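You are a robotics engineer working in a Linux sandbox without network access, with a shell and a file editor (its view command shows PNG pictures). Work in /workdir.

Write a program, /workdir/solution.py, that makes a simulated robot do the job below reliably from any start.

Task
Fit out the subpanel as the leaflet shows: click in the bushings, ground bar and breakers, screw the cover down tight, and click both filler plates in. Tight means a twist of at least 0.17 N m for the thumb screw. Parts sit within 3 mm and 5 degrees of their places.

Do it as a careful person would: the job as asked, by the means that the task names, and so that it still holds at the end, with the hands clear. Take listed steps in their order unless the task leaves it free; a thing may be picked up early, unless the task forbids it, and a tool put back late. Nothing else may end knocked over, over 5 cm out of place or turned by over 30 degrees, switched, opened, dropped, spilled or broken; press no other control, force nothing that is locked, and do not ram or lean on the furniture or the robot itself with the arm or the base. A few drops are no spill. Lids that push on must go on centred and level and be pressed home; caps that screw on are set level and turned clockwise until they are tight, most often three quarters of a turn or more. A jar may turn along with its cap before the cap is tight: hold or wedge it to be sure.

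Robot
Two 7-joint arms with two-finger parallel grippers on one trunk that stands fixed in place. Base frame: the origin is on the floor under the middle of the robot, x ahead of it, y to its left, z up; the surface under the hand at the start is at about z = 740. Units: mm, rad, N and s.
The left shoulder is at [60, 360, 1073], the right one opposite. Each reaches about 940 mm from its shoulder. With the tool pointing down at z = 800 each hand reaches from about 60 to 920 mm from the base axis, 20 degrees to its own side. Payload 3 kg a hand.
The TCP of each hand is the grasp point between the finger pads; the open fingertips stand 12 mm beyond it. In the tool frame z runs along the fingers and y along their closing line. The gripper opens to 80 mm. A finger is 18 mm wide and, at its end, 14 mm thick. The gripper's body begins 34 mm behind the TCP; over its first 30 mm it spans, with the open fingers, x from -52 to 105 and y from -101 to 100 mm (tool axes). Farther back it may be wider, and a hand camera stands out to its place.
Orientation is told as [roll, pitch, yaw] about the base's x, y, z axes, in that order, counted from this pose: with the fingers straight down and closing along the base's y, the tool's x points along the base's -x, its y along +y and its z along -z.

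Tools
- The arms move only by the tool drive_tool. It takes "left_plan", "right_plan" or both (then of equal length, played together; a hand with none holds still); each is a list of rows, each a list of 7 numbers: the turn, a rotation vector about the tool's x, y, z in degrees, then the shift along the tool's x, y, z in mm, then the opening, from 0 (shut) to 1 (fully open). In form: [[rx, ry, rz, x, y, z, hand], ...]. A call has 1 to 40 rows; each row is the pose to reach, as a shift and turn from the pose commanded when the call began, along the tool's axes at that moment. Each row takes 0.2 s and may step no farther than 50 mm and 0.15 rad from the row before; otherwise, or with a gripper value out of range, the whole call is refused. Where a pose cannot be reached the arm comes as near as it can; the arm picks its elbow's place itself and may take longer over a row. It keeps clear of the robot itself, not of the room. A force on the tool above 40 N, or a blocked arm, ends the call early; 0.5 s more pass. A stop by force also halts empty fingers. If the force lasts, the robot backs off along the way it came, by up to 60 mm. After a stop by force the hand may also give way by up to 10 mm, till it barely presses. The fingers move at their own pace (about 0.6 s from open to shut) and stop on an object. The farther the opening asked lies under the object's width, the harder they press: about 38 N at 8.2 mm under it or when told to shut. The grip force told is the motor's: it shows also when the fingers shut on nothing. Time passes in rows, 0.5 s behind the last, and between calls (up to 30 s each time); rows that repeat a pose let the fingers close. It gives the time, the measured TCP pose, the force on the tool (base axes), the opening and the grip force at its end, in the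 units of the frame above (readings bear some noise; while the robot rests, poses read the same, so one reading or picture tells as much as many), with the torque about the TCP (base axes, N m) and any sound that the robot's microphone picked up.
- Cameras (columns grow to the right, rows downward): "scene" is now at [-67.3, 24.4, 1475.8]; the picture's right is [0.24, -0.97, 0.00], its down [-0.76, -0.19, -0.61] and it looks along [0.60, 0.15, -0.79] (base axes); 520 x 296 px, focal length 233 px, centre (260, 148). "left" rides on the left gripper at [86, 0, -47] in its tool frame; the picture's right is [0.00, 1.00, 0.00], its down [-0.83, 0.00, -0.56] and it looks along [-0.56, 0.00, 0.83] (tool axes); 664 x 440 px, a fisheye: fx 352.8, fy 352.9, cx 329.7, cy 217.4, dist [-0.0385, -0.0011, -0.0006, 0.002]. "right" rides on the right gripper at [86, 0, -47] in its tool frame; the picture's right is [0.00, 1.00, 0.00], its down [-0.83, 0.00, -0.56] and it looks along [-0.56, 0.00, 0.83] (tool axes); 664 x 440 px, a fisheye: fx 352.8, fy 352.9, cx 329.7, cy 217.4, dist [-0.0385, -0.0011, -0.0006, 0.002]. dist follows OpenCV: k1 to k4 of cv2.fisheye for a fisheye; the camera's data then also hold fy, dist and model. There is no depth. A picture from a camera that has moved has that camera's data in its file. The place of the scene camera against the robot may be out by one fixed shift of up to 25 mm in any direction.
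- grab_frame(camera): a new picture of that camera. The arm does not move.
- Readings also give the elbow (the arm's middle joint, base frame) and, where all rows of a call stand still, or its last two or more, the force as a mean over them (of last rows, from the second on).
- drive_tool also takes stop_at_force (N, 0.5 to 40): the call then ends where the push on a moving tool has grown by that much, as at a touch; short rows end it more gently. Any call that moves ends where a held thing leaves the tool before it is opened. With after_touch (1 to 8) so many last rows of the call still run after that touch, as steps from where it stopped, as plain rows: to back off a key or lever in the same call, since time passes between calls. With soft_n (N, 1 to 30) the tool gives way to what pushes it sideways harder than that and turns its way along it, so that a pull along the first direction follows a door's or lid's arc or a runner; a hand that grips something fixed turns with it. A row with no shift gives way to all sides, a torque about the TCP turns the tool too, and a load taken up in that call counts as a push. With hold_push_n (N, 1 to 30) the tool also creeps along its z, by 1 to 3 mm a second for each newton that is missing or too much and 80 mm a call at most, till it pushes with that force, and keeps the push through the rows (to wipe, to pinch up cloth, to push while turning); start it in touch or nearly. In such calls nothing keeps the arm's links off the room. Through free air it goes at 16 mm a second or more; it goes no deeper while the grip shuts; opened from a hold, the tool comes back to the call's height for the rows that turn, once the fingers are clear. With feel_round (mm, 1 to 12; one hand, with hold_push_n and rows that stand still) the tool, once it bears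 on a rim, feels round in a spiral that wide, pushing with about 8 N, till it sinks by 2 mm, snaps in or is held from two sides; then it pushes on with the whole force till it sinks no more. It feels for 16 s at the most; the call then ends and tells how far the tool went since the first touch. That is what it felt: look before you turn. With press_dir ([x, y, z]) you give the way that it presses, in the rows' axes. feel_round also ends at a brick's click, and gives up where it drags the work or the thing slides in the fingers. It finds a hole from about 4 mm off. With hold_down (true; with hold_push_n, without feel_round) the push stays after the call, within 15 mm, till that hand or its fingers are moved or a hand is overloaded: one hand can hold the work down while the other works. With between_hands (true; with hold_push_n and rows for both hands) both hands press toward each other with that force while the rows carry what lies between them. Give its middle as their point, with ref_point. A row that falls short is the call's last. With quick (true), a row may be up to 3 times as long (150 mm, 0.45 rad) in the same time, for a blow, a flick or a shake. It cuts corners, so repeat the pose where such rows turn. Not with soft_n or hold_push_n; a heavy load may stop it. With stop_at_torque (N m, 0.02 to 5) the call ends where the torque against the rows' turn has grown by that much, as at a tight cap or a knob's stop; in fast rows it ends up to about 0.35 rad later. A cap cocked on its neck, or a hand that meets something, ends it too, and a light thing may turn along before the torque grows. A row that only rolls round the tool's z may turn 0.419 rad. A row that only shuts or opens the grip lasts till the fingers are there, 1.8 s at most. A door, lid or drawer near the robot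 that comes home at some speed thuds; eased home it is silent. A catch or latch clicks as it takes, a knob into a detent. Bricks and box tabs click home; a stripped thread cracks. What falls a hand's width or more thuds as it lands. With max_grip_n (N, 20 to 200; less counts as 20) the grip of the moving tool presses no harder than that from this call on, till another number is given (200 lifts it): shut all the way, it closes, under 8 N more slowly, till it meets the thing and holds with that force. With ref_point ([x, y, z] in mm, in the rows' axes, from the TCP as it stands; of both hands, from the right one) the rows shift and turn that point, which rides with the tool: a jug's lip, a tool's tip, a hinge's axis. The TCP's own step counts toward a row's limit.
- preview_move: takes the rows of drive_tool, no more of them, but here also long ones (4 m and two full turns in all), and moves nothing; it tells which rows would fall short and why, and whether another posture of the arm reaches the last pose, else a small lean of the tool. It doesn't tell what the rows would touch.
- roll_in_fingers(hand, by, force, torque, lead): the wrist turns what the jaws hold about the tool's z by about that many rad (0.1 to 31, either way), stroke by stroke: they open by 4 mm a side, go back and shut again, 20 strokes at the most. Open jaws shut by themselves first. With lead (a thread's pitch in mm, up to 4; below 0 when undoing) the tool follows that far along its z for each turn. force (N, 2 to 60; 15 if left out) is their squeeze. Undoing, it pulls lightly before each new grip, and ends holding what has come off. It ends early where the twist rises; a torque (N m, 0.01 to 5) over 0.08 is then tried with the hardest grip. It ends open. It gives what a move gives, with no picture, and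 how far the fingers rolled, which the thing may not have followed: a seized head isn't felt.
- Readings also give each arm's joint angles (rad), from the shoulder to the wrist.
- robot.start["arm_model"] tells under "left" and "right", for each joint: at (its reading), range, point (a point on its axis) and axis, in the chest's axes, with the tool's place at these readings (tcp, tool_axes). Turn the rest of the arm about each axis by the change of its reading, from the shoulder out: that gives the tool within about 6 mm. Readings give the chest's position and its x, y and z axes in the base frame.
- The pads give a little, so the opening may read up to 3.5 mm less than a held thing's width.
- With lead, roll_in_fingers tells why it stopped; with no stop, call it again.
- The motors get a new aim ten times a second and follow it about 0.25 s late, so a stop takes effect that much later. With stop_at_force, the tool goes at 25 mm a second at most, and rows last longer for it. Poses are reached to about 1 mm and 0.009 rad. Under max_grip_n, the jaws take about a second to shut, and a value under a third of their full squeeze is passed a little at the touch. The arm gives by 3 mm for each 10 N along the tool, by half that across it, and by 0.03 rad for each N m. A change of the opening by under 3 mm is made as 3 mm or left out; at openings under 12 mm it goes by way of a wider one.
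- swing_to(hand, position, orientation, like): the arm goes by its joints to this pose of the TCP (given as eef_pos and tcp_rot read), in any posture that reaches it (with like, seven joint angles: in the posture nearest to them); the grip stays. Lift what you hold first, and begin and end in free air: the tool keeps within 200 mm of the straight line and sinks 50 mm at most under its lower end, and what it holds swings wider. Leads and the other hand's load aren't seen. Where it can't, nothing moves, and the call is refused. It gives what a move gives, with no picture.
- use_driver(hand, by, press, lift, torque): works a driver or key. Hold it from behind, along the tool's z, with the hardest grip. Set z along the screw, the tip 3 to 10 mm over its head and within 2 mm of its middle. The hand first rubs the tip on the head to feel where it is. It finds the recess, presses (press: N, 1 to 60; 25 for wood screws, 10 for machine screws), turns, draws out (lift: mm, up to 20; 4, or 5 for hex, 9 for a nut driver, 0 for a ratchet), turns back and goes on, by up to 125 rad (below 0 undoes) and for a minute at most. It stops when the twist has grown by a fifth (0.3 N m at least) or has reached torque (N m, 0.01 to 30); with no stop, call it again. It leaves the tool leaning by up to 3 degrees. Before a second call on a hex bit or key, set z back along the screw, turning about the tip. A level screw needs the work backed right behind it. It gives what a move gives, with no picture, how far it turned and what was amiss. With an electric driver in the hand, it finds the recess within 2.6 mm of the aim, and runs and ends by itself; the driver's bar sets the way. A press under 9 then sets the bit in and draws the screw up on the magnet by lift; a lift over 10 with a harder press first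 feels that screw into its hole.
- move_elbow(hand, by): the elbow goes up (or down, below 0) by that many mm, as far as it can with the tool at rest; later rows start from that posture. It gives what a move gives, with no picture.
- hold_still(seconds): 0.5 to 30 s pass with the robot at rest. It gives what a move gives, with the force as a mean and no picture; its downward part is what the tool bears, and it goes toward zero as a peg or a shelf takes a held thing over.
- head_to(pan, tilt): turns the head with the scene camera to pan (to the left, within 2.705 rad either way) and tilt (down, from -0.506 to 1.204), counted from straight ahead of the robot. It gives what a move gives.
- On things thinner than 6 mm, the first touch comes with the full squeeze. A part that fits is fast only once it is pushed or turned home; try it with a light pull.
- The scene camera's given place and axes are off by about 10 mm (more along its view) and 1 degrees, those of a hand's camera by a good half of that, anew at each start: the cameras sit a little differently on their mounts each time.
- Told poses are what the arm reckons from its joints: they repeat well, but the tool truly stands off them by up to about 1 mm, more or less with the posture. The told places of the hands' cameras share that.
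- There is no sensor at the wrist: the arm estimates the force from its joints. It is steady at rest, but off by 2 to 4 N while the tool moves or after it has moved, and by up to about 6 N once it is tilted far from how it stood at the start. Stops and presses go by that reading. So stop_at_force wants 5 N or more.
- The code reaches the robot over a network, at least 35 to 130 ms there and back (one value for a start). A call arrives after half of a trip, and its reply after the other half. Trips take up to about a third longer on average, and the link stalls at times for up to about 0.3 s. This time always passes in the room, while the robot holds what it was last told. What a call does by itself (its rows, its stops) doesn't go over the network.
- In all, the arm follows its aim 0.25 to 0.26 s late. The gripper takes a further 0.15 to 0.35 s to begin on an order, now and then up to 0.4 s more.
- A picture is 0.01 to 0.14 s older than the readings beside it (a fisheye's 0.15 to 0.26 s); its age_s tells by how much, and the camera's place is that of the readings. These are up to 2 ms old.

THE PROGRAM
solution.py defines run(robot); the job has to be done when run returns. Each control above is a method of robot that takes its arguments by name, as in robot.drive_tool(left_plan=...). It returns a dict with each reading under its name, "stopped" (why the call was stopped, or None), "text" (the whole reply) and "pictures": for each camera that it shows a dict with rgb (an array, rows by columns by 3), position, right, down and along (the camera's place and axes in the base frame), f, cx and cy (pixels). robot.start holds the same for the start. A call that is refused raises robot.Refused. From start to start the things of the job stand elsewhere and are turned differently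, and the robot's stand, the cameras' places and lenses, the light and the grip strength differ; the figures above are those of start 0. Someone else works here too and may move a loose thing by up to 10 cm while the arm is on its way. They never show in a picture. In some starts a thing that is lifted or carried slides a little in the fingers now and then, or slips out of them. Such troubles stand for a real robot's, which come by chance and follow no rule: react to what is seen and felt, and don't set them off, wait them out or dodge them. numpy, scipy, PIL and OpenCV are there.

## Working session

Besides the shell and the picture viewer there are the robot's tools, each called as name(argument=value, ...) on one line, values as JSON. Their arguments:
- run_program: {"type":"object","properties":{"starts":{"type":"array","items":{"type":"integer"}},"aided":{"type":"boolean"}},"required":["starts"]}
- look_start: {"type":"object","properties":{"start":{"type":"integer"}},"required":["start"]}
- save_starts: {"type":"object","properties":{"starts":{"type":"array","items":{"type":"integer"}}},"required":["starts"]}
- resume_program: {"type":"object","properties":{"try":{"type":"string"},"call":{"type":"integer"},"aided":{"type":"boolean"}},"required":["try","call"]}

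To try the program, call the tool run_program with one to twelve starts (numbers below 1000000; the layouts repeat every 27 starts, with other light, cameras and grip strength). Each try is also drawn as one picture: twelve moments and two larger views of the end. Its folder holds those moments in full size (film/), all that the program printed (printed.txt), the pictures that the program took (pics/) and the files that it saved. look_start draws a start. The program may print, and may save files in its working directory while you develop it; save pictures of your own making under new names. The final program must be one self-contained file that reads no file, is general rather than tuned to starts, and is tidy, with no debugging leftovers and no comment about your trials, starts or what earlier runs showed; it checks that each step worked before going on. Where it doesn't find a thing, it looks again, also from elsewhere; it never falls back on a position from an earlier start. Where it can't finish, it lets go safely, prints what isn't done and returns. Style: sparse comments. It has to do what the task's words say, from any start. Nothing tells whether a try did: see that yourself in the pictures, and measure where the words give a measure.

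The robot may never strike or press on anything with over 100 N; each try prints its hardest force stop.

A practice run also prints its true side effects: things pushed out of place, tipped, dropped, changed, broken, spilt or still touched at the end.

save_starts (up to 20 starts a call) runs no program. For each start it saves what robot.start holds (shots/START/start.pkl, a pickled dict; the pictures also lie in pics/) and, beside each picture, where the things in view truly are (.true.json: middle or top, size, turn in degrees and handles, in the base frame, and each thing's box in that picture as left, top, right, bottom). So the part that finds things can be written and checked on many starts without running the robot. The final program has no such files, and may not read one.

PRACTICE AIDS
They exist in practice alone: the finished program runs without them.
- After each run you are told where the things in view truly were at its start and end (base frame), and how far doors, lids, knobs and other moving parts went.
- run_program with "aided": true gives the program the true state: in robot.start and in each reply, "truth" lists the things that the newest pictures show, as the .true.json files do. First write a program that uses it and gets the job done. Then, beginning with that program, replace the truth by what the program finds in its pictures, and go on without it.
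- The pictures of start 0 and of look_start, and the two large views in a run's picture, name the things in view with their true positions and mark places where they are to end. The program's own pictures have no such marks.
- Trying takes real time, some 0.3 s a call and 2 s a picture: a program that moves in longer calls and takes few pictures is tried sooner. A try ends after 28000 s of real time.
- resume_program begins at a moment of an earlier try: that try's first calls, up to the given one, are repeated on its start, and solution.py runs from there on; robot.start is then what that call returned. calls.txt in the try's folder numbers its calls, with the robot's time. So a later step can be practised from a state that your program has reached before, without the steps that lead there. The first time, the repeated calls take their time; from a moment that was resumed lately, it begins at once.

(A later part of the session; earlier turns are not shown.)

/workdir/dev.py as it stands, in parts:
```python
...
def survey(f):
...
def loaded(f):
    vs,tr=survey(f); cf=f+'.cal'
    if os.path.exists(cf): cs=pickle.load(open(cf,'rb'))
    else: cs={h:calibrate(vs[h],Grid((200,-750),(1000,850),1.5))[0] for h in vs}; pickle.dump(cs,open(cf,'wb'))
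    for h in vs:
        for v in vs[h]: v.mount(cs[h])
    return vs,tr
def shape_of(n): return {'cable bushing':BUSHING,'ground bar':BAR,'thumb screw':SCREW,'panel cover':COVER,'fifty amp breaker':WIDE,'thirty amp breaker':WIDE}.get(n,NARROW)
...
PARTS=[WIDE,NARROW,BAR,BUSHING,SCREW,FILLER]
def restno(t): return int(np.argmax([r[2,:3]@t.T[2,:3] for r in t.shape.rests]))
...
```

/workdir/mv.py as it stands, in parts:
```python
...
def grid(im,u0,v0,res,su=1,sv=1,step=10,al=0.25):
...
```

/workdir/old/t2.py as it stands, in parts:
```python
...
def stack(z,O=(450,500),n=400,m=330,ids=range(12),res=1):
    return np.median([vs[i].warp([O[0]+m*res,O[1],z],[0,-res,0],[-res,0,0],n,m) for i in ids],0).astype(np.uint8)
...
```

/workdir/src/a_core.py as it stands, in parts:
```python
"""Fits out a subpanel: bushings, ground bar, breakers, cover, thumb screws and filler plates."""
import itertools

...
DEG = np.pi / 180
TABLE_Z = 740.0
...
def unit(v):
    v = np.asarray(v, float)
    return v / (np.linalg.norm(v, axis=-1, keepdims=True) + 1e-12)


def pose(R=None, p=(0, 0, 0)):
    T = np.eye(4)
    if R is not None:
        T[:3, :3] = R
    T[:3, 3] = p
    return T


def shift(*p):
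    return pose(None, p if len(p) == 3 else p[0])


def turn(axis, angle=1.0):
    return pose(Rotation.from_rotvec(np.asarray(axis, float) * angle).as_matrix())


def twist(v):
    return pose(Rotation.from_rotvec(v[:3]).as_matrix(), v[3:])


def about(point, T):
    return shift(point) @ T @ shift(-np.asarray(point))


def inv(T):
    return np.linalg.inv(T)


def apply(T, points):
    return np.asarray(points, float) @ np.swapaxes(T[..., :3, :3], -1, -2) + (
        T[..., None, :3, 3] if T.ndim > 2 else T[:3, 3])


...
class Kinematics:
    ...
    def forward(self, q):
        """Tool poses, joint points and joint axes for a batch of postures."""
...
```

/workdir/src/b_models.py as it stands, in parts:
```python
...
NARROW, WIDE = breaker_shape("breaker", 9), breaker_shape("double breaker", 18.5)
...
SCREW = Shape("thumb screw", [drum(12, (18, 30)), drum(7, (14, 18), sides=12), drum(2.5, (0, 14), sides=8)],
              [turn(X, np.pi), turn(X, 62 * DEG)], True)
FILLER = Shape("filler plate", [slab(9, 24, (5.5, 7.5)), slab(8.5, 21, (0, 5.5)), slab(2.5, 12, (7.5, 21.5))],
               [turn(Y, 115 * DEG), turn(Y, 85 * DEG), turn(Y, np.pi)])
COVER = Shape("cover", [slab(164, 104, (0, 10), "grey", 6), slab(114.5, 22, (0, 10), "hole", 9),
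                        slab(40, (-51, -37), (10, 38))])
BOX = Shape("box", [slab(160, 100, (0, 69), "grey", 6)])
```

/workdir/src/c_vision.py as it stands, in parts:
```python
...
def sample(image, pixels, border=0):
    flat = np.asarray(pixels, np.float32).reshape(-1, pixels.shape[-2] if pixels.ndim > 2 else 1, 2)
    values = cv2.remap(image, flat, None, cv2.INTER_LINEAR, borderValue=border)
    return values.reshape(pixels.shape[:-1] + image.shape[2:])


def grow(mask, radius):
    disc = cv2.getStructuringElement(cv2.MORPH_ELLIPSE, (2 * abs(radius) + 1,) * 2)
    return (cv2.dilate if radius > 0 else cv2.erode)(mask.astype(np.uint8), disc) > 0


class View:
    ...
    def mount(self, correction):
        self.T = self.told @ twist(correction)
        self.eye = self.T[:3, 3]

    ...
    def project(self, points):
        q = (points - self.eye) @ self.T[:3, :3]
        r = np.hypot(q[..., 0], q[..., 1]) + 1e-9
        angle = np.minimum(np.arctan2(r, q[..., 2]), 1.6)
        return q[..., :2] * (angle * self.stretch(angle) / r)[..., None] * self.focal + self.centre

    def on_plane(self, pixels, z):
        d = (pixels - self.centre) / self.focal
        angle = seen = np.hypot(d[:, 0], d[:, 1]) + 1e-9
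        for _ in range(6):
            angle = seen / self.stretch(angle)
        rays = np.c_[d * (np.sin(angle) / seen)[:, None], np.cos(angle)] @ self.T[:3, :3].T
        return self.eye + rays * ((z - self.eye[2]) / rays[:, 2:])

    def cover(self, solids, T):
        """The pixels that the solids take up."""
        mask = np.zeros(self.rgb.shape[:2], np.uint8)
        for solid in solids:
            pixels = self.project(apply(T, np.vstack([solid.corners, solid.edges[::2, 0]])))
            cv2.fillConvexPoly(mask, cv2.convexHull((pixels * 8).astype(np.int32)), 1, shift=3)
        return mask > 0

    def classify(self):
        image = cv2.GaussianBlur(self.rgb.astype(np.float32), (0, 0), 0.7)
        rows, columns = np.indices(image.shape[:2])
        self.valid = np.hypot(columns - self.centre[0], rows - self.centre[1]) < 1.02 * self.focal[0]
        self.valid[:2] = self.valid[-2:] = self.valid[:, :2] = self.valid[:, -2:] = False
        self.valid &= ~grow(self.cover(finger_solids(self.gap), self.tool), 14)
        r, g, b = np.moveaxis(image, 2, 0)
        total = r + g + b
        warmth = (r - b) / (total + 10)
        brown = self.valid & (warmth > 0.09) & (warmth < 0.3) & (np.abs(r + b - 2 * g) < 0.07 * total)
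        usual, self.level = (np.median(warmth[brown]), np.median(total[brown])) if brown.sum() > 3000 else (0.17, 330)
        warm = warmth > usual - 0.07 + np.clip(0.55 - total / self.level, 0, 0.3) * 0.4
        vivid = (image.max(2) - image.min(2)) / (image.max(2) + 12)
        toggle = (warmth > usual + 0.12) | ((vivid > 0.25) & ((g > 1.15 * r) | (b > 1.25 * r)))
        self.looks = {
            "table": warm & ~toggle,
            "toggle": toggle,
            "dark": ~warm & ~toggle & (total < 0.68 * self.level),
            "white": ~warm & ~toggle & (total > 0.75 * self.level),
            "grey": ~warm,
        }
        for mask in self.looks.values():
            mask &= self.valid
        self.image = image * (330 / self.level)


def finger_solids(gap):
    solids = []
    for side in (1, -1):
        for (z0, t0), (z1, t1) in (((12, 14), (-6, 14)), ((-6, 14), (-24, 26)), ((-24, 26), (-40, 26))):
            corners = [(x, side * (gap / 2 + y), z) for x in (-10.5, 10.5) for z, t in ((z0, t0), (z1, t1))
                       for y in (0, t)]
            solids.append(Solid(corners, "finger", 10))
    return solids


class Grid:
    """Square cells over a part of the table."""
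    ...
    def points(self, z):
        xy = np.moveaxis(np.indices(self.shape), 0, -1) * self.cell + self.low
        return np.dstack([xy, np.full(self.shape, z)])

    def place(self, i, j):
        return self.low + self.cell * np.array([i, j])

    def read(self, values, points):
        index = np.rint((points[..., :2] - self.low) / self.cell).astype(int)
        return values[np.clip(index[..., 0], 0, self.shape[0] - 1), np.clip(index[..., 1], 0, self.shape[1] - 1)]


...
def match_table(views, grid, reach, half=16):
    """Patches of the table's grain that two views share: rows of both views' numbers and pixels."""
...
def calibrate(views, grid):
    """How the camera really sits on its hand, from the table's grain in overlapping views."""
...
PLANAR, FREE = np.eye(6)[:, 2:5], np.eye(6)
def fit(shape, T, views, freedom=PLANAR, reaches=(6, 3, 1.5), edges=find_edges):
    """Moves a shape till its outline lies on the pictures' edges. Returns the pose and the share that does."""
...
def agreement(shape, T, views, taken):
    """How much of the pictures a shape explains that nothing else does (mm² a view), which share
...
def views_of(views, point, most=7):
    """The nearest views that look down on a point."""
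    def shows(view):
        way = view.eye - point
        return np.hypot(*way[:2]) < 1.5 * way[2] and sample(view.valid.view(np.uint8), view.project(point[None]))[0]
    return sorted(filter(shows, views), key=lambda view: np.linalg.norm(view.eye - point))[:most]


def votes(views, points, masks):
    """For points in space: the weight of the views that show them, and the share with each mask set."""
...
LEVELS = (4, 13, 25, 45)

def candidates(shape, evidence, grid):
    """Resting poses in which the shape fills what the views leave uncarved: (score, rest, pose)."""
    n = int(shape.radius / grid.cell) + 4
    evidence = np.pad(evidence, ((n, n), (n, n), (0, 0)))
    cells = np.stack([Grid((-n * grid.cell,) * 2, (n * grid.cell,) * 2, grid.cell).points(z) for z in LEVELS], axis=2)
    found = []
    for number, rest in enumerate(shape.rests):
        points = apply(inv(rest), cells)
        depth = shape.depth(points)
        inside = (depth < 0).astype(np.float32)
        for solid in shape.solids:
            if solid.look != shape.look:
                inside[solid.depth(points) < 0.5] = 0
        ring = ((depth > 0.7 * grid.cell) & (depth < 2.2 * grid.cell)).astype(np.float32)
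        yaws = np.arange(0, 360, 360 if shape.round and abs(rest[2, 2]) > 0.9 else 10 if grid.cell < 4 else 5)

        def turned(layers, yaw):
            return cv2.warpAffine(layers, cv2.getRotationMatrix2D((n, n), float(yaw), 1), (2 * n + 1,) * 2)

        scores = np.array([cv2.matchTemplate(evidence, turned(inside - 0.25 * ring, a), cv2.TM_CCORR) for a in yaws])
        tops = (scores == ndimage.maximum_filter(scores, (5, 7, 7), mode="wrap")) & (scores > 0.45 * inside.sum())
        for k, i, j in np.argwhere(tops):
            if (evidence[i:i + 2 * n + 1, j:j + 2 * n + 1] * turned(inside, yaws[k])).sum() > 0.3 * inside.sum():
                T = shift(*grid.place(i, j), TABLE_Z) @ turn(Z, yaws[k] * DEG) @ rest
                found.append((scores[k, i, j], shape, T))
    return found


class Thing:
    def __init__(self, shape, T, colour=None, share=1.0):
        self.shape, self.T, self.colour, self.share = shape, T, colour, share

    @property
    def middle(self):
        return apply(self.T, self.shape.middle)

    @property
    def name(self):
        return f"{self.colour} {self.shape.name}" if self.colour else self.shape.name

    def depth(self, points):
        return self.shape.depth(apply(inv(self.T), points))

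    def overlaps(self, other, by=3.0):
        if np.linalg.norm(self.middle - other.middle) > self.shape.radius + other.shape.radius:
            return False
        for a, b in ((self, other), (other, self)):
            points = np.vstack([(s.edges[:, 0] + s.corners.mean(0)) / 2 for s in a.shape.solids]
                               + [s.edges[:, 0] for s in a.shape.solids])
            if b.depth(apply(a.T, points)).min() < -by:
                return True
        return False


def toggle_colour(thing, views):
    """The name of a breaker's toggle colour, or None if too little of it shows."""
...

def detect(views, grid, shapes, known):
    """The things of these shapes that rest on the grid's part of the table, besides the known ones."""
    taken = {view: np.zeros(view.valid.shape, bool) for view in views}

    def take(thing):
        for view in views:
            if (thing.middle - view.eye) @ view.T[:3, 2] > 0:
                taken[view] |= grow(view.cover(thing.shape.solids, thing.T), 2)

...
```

```bash
cd /workdir; cat > /tmp/c.py <<'E'
exec(open('/workdir/dev.py').read())
vs,tr=survey(f'runs/016_start28/survey.pkl'); V=vs['right']
c,n,e=calibrate(V,Grid((200,-600),(1000,750),1.5)); g=Grid((190,-150),(620,350),0.8)
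rows=match_table(V[:6],g,10)
for a,b in itertools.combinations(range(6),2):
    m=rows[(rows[:,0]==a)&(rows[:,1]==b)]
    if len(m)>5: d=V[a].on_plane(m[:,2:4],740)-V[b].on_plane(m[:,4:6],740); print(a,b,len(m),np.median(d,0)[:2],d.std(0)[:2])
o=pickle.load(open('runs/016_start28/survey.pkl','rb'))
print([e['pic'].get('age_s') for e in o if e['hand']=='right'])
ims=[]
for v in V[:6]:
    im=sample(v.image,v.project(g.points(740))); grey=np.log(im.sum(2)+10); f=cv2.GaussianBlur(grey,(0,0),1.)-cv2.GaussianBlur(grey,(0,0),4.5)
    ims.append(np.clip(128+f*4000,0,255).astype(np.uint8)[::-1,::-1][100:,60:560])
cv2.imwrite('v/a.png',np.vstack([np.hstack(ims[:3]),np.hstack(ims[3:])]))
E
python /tmp/c.py
```

```text
0 1 180 [ 1.77 -1.36] [0.21 0.24]
0 2 280 [3.68 0.12] [0.23 0.22]
0 3 278 [2.22 0.69] [0.19 0.34]
0 4 269 [ 2.28 -0.25] [0.21 0.24]
0 5 307 [1.29 0.01] [0.22 0.48]
1 2 213 [1.82 1.51] [0.22 0.17]
1 3 231 [0.38 1.97] [0.21 0.21]
1 4 233 [0.42 1.19] [0.25 0.22]
1 5 246 [-0.58  1.41] [0.23 0.19]
2 3 302 [-1.46  0.46] [0.21 0.31]
2 4 277 [-1.42 -0.34] [0.21 0.19]
2 5 333 [-2.35 -0.13] [0.23 0.26]
3 4 285 [ 0.06 -0.78] [0.26 0.21]
3 5 407 [-0.95 -0.54] [0.22 0.27]
4 5 347 [-0.94  0.14] [0.23 0.23]
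[0.187, 0.207, 0.194, 0.197, 0.181, 0.211, 0.2, 0.201, 0.207, 0.206, 0.195, 0.203, 0.197, 0.2, 0.201]
```

View /workdir/v/a.png

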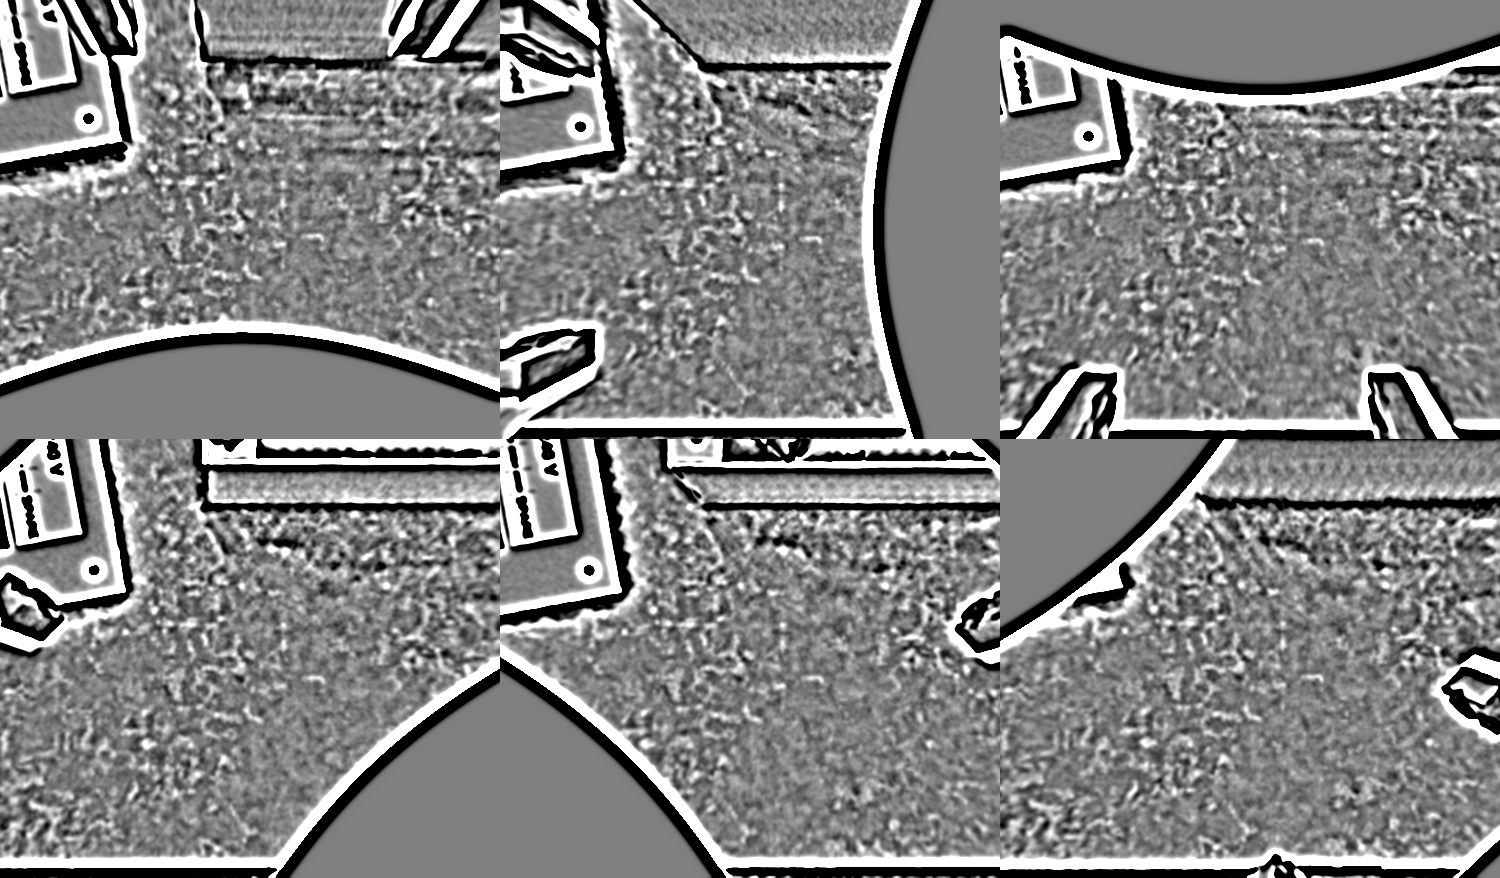

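```bash
cd /workdir; cat > /tmp/c.py <<'E'
exec(open('/workdir/dev.py').read())
for s,h in ((28,'right'),(33,'right'),(32,'right'),(29,'left')):
    st=pickle.load(open(f'shots/{s-27}/start.pkl','rb')); K=Kinematics(st['arm_model'][h],pose(np.array(st['chest axes']).T,st['chest position']))
    vs,tr=survey(f'runs/016_start{s}/survey.pkl'); V=vs[h]; o=[e for e in pickle.load(open(f'runs/016_start{s}/survey.pkl','rb')) if e['hand']==h]
    q=np.array([e['r'][h+'_joint angles'] for e in o]); _,P,A=K.forward(q)
    g=Grid((200,-600),(1000,750),1.5); c,n,e=calibrate(V,g); rows=match_table(V,g,6); told=[v.told.copy() for v in V]; N=len(V)
    for mode in('none','dq','dq+sin','viewt','view6'):
        def mis(x):
            ends=np.zeros((2,len(rows),3)); y=x[6:]
            for k,v in enumerate(V):
                D=np.eye(4)
                if mode.startswith('dq'):
                    for j in range(7): D=D@about(P[k,j],turn(A[k,j],(y[j]+(y[7+j]*np.sin(q[k,j])+y[14+j]*np.cos(q[k,j]) if mode!='dq' else 0))*1e-3))
                if mode=='viewt': D=shift(y[3*k:3*k+3])
                if mode=='view6': D=about(v.tool[:3,3],twist(y[6*k:6*k+6]*[1e-3,1e-3,1e-3,1,1,1]))
                v.told=D@told[k]; v.mount(x[:6])
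                for sd in(0,1):
                    m=rows[:,sd]==k; ends[sd,m]=v.on_plane(rows[m,2+2*sd:4+2*sd],740)
            return np.r_[(ends[0]-ends[1])[:,:2].ravel(),y*0.4]
        f=least_squares(mis,np.r_[c,np.zeros({'none':0,'dq':7,'dq+sin':21,'viewt':3*N,'view6':6*N}[mode])],loss='soft_l1',f_scale=.5,x_scale='jac',max_nfev=15); mis(f.x)
        print(s,mode,np.degrees(f.x[:3]),f.x[3:6],np.median(np.abs(f.fun)).round(3),f.x[6:] if mode=='dq' else '')
        if mode=='viewt' and s==28: print(np.c_[f.x[6:].reshape(-1,3),q,[v.tool[:3,3].round() for v in V]])
E
python /tmp/c.py
```

```text
28 none [-0.43  0.    0.45] [  5.69   0.46 -14.72] 0.598 
28 dq [-0.46 -1.4   2.41] [  9.72   0.83 -16.06] 0.343 [ -0.1    4.59   0.69  -0.75   0.76  -1.74 -43.38]
28 dq+sin [-0.35  0.02  0.42] [  5.62   0.67 -16.77] 0.183 
28 viewt [-0.35 -0.07  0.52] [  6.08   1.01 -14.42] 0.109 
[[  -0.8    -0.5    -0.59    0.98    0.35    0.      2.2     0.      0.59    0.97  370.    100.    860.  ]
 [   0.69   -1.19   -0.4     0.93    0.35    0.05    2.2    -0.03    0.59   -0.57  370.    100.    860.  ]
 [   1.96    0.11   -0.27    0.91    0.35    0.07    2.21   -0.04    0.59   -2.13  370.    100.    860.  ]
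 [   1.14    0.25   -0.25    0.92    0.95    0.01    1.03    0.07    1.75    0.13  436.    167.    893.  ]
 [   0.86   -0.6    -0.51    0.56    0.32    0.11    2.16    0.74    0.89    0.9   437.     33.    893.  ]
 [  -0.25   -0.22   -0.14    0.97    0.09   -0.08    2.49   -2.2     0.07   -0.85  303.     33.    893.  ]
 [   0.05    0.13   -0.3     0.83   -0.05   -0.09    2.27    0.05    1.16    0.19  392.    -44.   1004.  ]
 [   0.12    0.42    0.04    0.69    0.39   -0.03    1.73   -0.33    1.31   -0.79  570.    -41.    992.  ]
 [  -0.14    0.5     0.39    0.41    0.36   -0.02    1.76   -0.34    0.58   -2.5   738.    -90.   1067.  ]
 [  -1.07   -0.04    0.09    0.13    0.41   -0.03    1.79   -0.21    0.26   -2.86  814.   -280.   1060.  ]
 [  -0.26   -0.21    0.33   -0.33    0.36    0.14    1.75    0.07    0.62   -3.4   771.   -500.   1062.  ]
 [   0.09   -0.17   -0.03   -0.17    0.14   -0.01    2.13    0.59    1.05    1.04  600.   -382.    987.  ]
 [  -0.28   -0.12    0.17   -0.24    0.09    0.03    2.15   -0.32    0.87   -1.57  600.   -508.   1004.  ]
 [  -0.67    0.71   -0.22    0.09   -0.44    0.02    2.66    0.02    1.08    0.09  408.   -320.   1010.  ]
 [  -0.51    0.77   -0.38   -0.4    -0.32   -0.01    2.57   -0.19    1.08   -0.65  398.   -536.   1003.  ]]
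28 view6 [-0.35 -0.07  0.5 ] [  6.14   1.15 -14.27] 0.099 
33 none [ 0.16 -0.21 -0.53] [-8.72 -0.33  6.96] 0.651 
33 dq [ 0.13 -0.29  0.  ] [-7.94 -0.52  7.03] 0.217 [-0.04 -0.05 -4.69  0.39 -8.48  1.01  1.04]
33 dq+sin [ 0.12 -0.29  0.04] [-7.94 -0.64  7.49] 0.165 
33 viewt [ 0.19 -0.28 -0.06] [-7.71  0.33  7.06] 0.218 
33 view6 [ 0.21 -0.18 -0.31] [-8.79 -0.37  7.03] 0.13 
32 none [-0.41 -0.33 -0.37] [0.7  3.41 4.42] 0.472 
32 dq [-0.36 -0.36 -0.37] [0.83 3.19 3.26] 0.205 [ 0.02  0.11 -0.26  0.55 -0.15 -3.8  -0.61]
32 dq+sin [-0.37 -0.34 -0.42] [0.75 3.12 3.38] 0.161 
32 viewt [-0.38 -0.35 -0.6 ] [0.6  3.59 5.08] 0.178 
32 view6 [-0.39 -0.37 -0.42] [0.77 3.65 4.38] 0.122 
29 none [0.23 0.55 0.23] [-4.25 -1.17  8.61] 0.347 
29 dq [0.21 0.6  0.21] [-4.64 -1.27  8.29] 0.213 [-0.03 -0.23 -2.03  1.46 -0.24 -1.04 -0.08]
29 dq+sin [0.25 0.6  0.23] [-4.59 -1.21  8.42] 0.196 
29 viewt [0.24 0.56 0.18] [-4.25 -1.1   9.25] 0.149 
29 view6 [0.26 0.57 0.22] [-4.26 -0.95  8.97] 0.135 
```

```bash
cd /workdir; cat > /tmp/c.py <<'E'
exec(open('/workdir/dev.py').read())
ims=[]
for s,h in ((27,'left'),(29,'right')):
    vs,tr=loaded(f'runs/016_start{s}/survey.pkl'); v=vs[h][3 if h=='left' else 2]; sc=4
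    im=cv2.resize((255*(v.rgb/255.)**0.7).astype(np.uint8),None,fx=sc,fy=sc,interpolation=cv2.INTER_CUBIC)
    for sd in (1,-1):
        c=np.array([(x,sd*(v.gap/2+y),z) for x in(-9,9) for y in(0,14) for z in(12,-6)])
        for p in v.project(apply(v.tool,c)): cv2.circle(im,tuple(((p+.5)*sc).astype(int)),3,(255,0,0),-1)
    ims.append(np.hstack([im[290*sc:,60*sc:240*sc],im[290*sc:,420*sc:600*sc]])); print(v.gap)
cv2.imwrite('v/a.png',np.vstack(ims)[...,::-1])
E
python /tmp/c.py
```

```text
79.9
79.9
```

View /workdir/v/a.png

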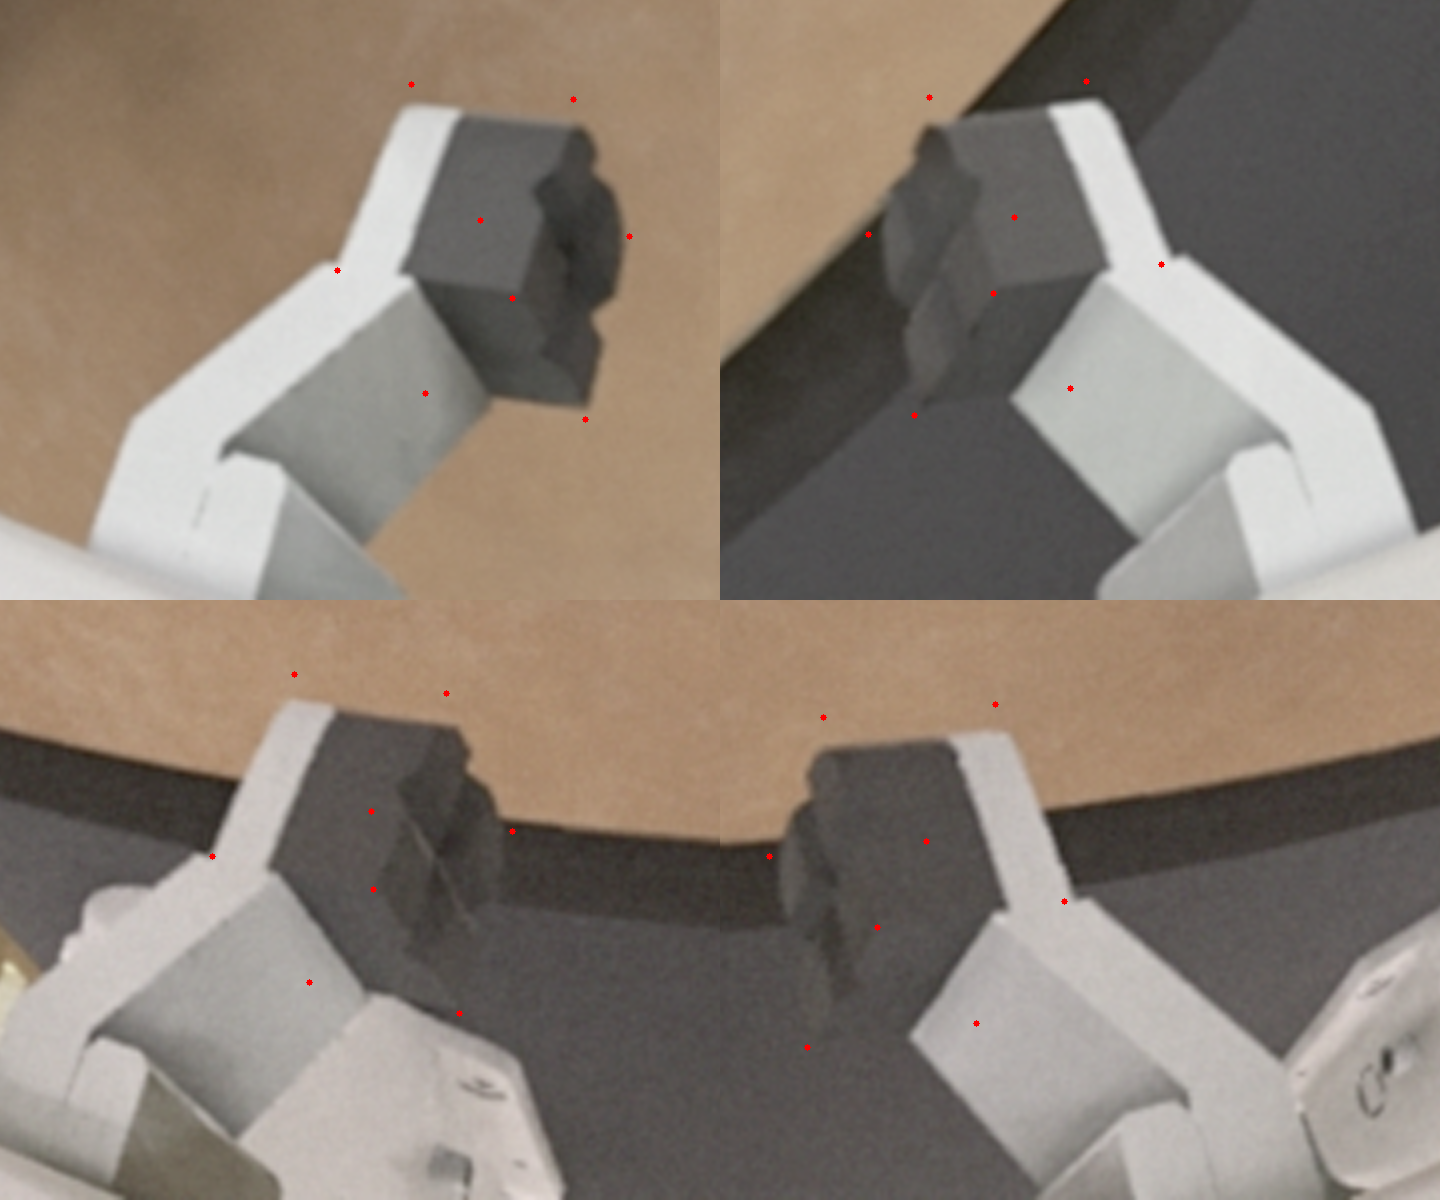

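```bash
cd /workdir; cat > /tmp/c.py <<'E'
exec(open('/workdir/dev.py').read())
SEG=[((14,-4),(14,8),(1,0)),((10,-4),(10,8),(-1,0)),((11,10.3),(13,10.3),(0,1)),((16,-7.3),(24,-16.5),(0.755,0.656))]
def finger_edges(shape,T,view,reach,per=None):
    P=[];O=[];I=[]
    for sd in(1,-1):
        for i,(a,b,n) in enumerate(SEG):
            for t in np.linspace(0,1,6):
                y,z=np.array(a)*(1-t)+np.array(b)*t; P.append((9,sd*(view.gap/2+y),z)); O.append((0,sd*n[0],n[1])); I.append(i)
    P=apply(view.tool@T,P); O=np.array(O)@view.tool[:3,:3].T; tan=np.cross(O,view.tool[:3,0]); N=unit(np.cross(tan,P-view.eye)); N*=np.sign((N*O).sum(1))[:,None]
    off=np.arange(-reach,reach,0.04); prof=sample(view.image[...,2],view.project(P[:,None]+off[:,None]*N[:,None]))
    d=-ndimage.gaussian_filter1d(prof,5,axis=1,order=1); k=d.argmax(1); f=np.where(d.max(1)>0.7,off[k],np.nan)
    if per is not None: per.append([np.nanmedian(f[np.array(I)==i]) for i in range(4)])
    return np.c_[apply(inv(view.tool),P),N@view.tool[:3,:3],f,np.full(len(P),.3)]
def cal2(V,rows,c,sig):
    told=[v.told.copy() for v in V]; N=len(V)
    def mis(x):
        ends=np.zeros((2,len(rows),3)); y=x[6:]
        for k,v in enumerate(V):
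            v.told=about(v.tool[:3,3],twist(y[6*k:6*k+6]*[sig,sig,sig,.5,.5,.4]))@told[k]; v.mount(x[:6])
            for sd in(0,1):
                m=rows[:,sd]==k; ends[sd,m]=v.on_plane(rows[m,2+2*sd:4+2*sd],740)
        return np.r_[(ends[0]-ends[1])[:,:2].ravel(),y*0.4]
    f=least_squares(mis,np.r_[c,np.zeros(6*N)],loss='soft_l1',f_scale=.7,x_scale='jac',max_nfev=6)
    for v,t in zip(V,told): v.told=t; v.mount(f.x[:6])
    return f.x[:6]
res={0:[],1:[]}; per=[]
for s in range(27,39):
  vs,tr=loaded(f'runs/016_start{s}/survey.pkl'); cs=pickle.load(open(f'runs/016_start{s}/survey.pkl.cal','rb'))
  for h in vs:
    V=vs[h]
    for m in(0,1):
        if m: rows=match_table(V,Grid((200,-600),(1000,750),1.5),6); cal2(V,rows[::2],cs[h],1.5e-3)
        T,sh=fit(FILLER,np.eye(4),V,FREE[:,3:],(3,2,1,1),finger_edges); res[m].append(T[:3,3])
    finger_edges(None,T,V[2],1.5,per)
for m in res: r=np.array(res[m]); print(m,r.mean(0),r.std(0),np.abs(r-r.mean(0)).max(0))
print(np.array(res[1]).T); print(np.nanmedian(per,0),np.nanstd(per,0))
E
python /tmp/c.py 2>&1 | grep -v Warn
```

```text
0 [-0.43  0.31 -0.67] [0.25 0.1  0.33] [0.64 0.26 0.95]
1 [-0.64  0.46 -0.66] [0.18 0.09 0.3 ] [0.4  0.24 0.85]
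[[-0.4  -0.46 -0.6  -0.68 -0.54 -0.55 -0.8  -0.78 -0.83 -0.39 -0.72 -1.04 -0.56 -0.47 -0.85 -0.4  -0.43 -0.7  -0.68 -0.63 -0.83 -0.5  -0.86 -0.77]
 [ 0.54  0.7   0.46  0.33  0.44  0.43  0.51  0.5   0.4   0.29  0.37  0.49  0.36  0.56  0.47  0.51  0.42  0.47  0.53  0.52  0.35  0.55  0.46  0.41]
 [-0.84 -0.45 -0.59 -0.56 -0.27 -0.73 -0.42 -0.6  -0.42 -1.02 -0.46  0.19 -0.83 -0.99 -0.29 -0.86 -1.18 -0.74 -0.84 -0.75 -0.49 -1.19 -0.67 -0.83]]
[0.45 0.3  0.29 0.46] [0.19 0.18 0.31 0.28]
```

```bash
cd /workdir; python - <<'E'
s=open('/workdir/src/c_vision.py').read()
a=s.index("def candidates("); b=s.index("class Thing:")
s=s[:a]+'''@functools.lru_cache(None)
def templates(shape, cell):
    """For each way of resting: the poses at the origin, their sections at LEVELS, and the same with a rim."""
    n = int(shape.radius / cell) + 4
    cells = np.stack([Grid((-n * cell,) * 2, (n * cell,) * 2, cell).points(z) for z in LEVELS], axis=2)
    sets = []
    for rest in shape.rests:
        points = apply(inv(rest), cells)
        depth = shape.depth(points)
        inside = (depth < 0).astype(np.float32)
        for solid in shape.solids:
            if solid.look != shape.look:
                inside[solid.depth(points) < 0.5] = 0
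        rimmed = inside - np.float32(0.25) * ((depth > 0.7 * cell) & (depth < 2.2 * cell))
        yaws = np.arange(0, 360, 360 if shape.round and abs(rest[2, 2]) > 0.9 else 10 if cell < 4 else 5)
        warps = [cv2.getRotationMatrix2D((n, n), float(yaw), 1) for yaw in yaws]
        sets.append(([turn(Z, yaw * DEG) @ rest for yaw in yaws],
                     *([cv2.warpAffine(layers, M, (2 * n + 1,) * 2) for M in warps] for layers in (inside, rimmed))))
    return n, sets


def candidates(shape, evidence, grid, window):
    """Resting poses, within a window of the grid, in which the shape fills what the views leave uncarved."""
    n, sets = templates(shape, grid.cell)
    rows, columns = window
    crop = np.pad(evidence, ((n, n), (n, n), (0, 0)))[rows.start:rows.stop + 2 * n, columns.start:columns.stop + 2 * n]
    found = []
    for poses, insides, rimmed in sets:
        volume = insides[0].sum()
        if evidence[window].clip(0).sum() < 0.4 * volume:
            continue
        scores = np.array([cv2.matchTemplate(crop, kernel, cv2.TM_CCORR) for kernel in rimmed])
        tops = (scores == ndimage.maximum_filter(scores, (5, 7, 7), mode="wrap")) & (scores > 0.45 * volume)
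        for k, i, j in np.argwhere(tops):
            if (crop[i:i + 2 * n + 1, j:j + 2 * n + 1] * insides[k]).sum() > 0.2 * volume:
                T = shift(*grid.place(rows.start + i, columns.start + j), TABLE_Z) @ poses[k]
                found.append((scores[k, i, j], Thing(shape, T)))
    return found


'''+s[b:]
a=s.index("def detect(")
s=s[:a]+'''def taken_by(things, views):
    taken = {view: np.zeros(view.valid.shape, bool) for view in views}
    for view, thing in itertools.product(views, things):
        way = thing.middle - view.eye
        if way @ view.T[:3, 2] > 0.2 * np.linalg.norm(way):
            taken[view] |= view.cover(thing.shape.solids, thing.T)
    return {view: grow(mask, 2) for view, mask in taken.items()}


def detect(views, grid, shapes, known, allowed=True):
    """The things of these shapes that rest on the grid's part of the table, besides the known ones."""
    taken = taken_by(known, views)
    options, things = [], []
    for look in sorted({shape.look for shape in shapes}):
        layers = []
        for z in LEVELS:
            _, bare, alike = votes(views, grid.points(TABLE_Z + z),
                                   lambda view: (view.looks["table"], view.looks[look] & ~taken[view]))
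            layers.append(np.minimum(1, 2.5 * alike) * allowed - 3 * np.clip(2.5 * bare - 0.15, 0, 1))
        evidence = np.dstack(layers).astype(np.float32)
        blobs = ndimage.label(grow(grow(evidence[..., :3].max(2) > 0.45, -1), 3))[0]
        for window, shape in itertools.product(ndimage.find_objects(blobs), shapes):
            options += candidates(shape, evidence, grid, window) if shape.look == look else []
    options.sort(key=lambda option: -option[0])
    while options:
        top, first = options[0]
        rivals = [c for c in options if c[0] > 0.45 * top
                  and np.linalg.norm((c[1].middle - first.middle)[:2]) < 0.6 * first.shape.radius][:16]
        options = [c for c in options if c not in rivals]
        seen_in = views_of(views, first.middle)
        merit, best = 0, None
        for _, thing in rivals if len(seen_in) > 1 else ():
            if agreement(thing.shape, thing.T, seen_in[:3], taken)[1] < 0.25:
                continue
            thing.T, thing.share = fit(thing.shape, thing.T, seen_in, reaches=(2.5 * grid.cell, 1.5 * grid.cell, 1.5))
            gain, new, bare = agreement(thing.shape, thing.T, seen_in, taken)
            if DEBUG: print('   ', thing.name, thing.T[2, :3], thing.middle, round(thing.share, 2), round(gain), round(new, 2), round(bare, 2))
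            if thing.share > 0.25 and new > 0.35 and bare < 0.22 and gain * (1 + thing.share) > merit:
                if not any(thing.overlaps(other) for other in known + things):
                    merit, best = gain * (1 + thing.share), thing
        if best:
            if best.shape in (NARROW, WIDE):
                best.colour = toggle_colour(best, seen_in)
            things.append(best)
            taken = {view: mask | taken[view] for view, mask in taken_by([best], views).items()}
            options = [c for c in options if best.depth(c[1].middle) > 0]
    return things
DEBUG=0
'''
s=s.replace("def finger_solids(gap):","@functools.lru_cache(64)\ndef finger_solids(gap):").replace("finger_solids(self.gap)","finger_solids(round(self.gap))")
open('/workdir/src/c_vision.py','w').write(s)
s=open('/workdir/src/a_core.py').read().replace("import itertools","import functools\nimport itertools"); open('/workdir/src/a_core.py','w').write(s)
E
cat > /tmp/d.py <<'E'
exec(open('/workdir/dev.py').read())
import collections
for s in map(int,sys.argv[1:]):
    vs,tr=loaded(glob.glob(f'runs/01[6-9]_start{s}/survey.pkl')[0]); A=vs['left']+vs['right']
    t0=time.time(); big=detect(A,Grid((250,-400),(900,900),5),[BOX,COVER],[]); big=[max((t for t in big if t.shape is S),key=lambda t:t.share) for S in(BOX,COVER)]
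    G=Grid((230,-640),(1000,640),2); _,bare=votes(A,G.points(TABLE_Z),lambda v:[v.looks['table']]); hid=bare<0.3
    for t in big: hid&=t.shape.solids[0].depth(apply(inv(t.T),G.points(745)))>0
    core=cv2.morphologyEx(np.pad(hid,20,mode='edge').astype(np.uint8),cv2.MORPH_OPEN,np.ones((55,55),np.uint8))[20:-20,20:-20]
    core=grow(grow(core,8)&hid,2)
    t1=time.time(); ps=detect(A,G,PARTS,big,~core); c=collections.Counter(t.shape.name for t in ps)
    print(s,round(t1-t0),round(time.time()-t1),[c[S.name] for S in PARTS],'fillers',[(restno(t),round(t.share,2)) for t in ps if t.shape is FILLER],'screws',[restno(t) for t in ps if t.shape is SCREW])
    for t in ps:
        m=min(tr,key=lambda u:np.linalg.norm(u['centre']-t.middle)); d=t.middle-m['centre']
        if np.linalg.norm(d)<15 and (np.linalg.norm(d)>3 or shape_of(m['name']) is not t.shape) or t.share<0.4: print('  ',t.name,restno(t),t.middle.round(),round(t.share,2),(m['name'][:12],d) if np.linalg.norm(d)<15 else '')
    for m in tr:
        if min(np.linalg.norm(m['centre']-t.middle) for t in ps+big)>10: print('   MISSED',m['name'],m['centre'])
    pickle.dump([(t.shape.name,t.colour,t.T) for t in ps+big],open(f'/tmp/det{s}.pkl','wb'))
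E
export OMP_NUM_THREADS=1 OPENBLAS_NUM_THREADS=1; python /tmp/d.py 27 28 29 > /tmp/o1 & python /tmp/d.py 31 33 38 > /tmp/o2; wait; cat /tmp/o1 /tmp/o2
```

```text
27 3 23 [2, 6, 2, 4, 4, 2] fillers [(0, np.float64(0.39)), (0, np.float64(0.64))] screws [0, 0, 0, 0]
   filler plate 0 [709. 252. 751.] 0.39 
   filler plate 0 [639.  -6. 751.] 0.64 ('filler plate', array([-0.31, -0.13, -0.25]))
28 4 22 [2, 6, 1, 4, 4, 2] fillers [(0, np.float64(0.94)), (0, np.float64(0.81))] screws [0, 0, 0, 0]
29 4 24 [2, 6, 1, 4, 4, 2] fillers [(0, np.float64(0.98)), (0, np.float64(0.86))] screws [1, 0, 0, 0]
31 4 22 [2, 6, 1, 4, 4, 2] fillers [(0, np.float64(0.9)), (0, np.float64(0.57))] screws [0, 0, 0, 0]
33 3 23 [2, 6, 2, 5, 3, 2] fillers [(0, np.float64(0.77)), (0, np.float64(0.62))] screws [0, 0, 0]
   blue breaker 2 [ 884. -261.  749.] 0.51 ('fifteen amp ', array([0.96, 3.81, 0.  ]))
   ground bar 0 [859. 298. 747.] 0.34 
   filler plate 0 [ 724. -266.  751.] 0.62 ('filler plate', array([ 1.18,  1.4 , -0.25]))
   bushing 1 [865. 379. 752.] 0.3 
   MISSED thumb screw [797.0, 6.0, 755.0]
38 4 25 [2, 6, 1, 4, 4, 2] fillers [(0, np.float64(0.89)), (0, np.float64(0.75))] screws [1, 1, 0, 0]
```

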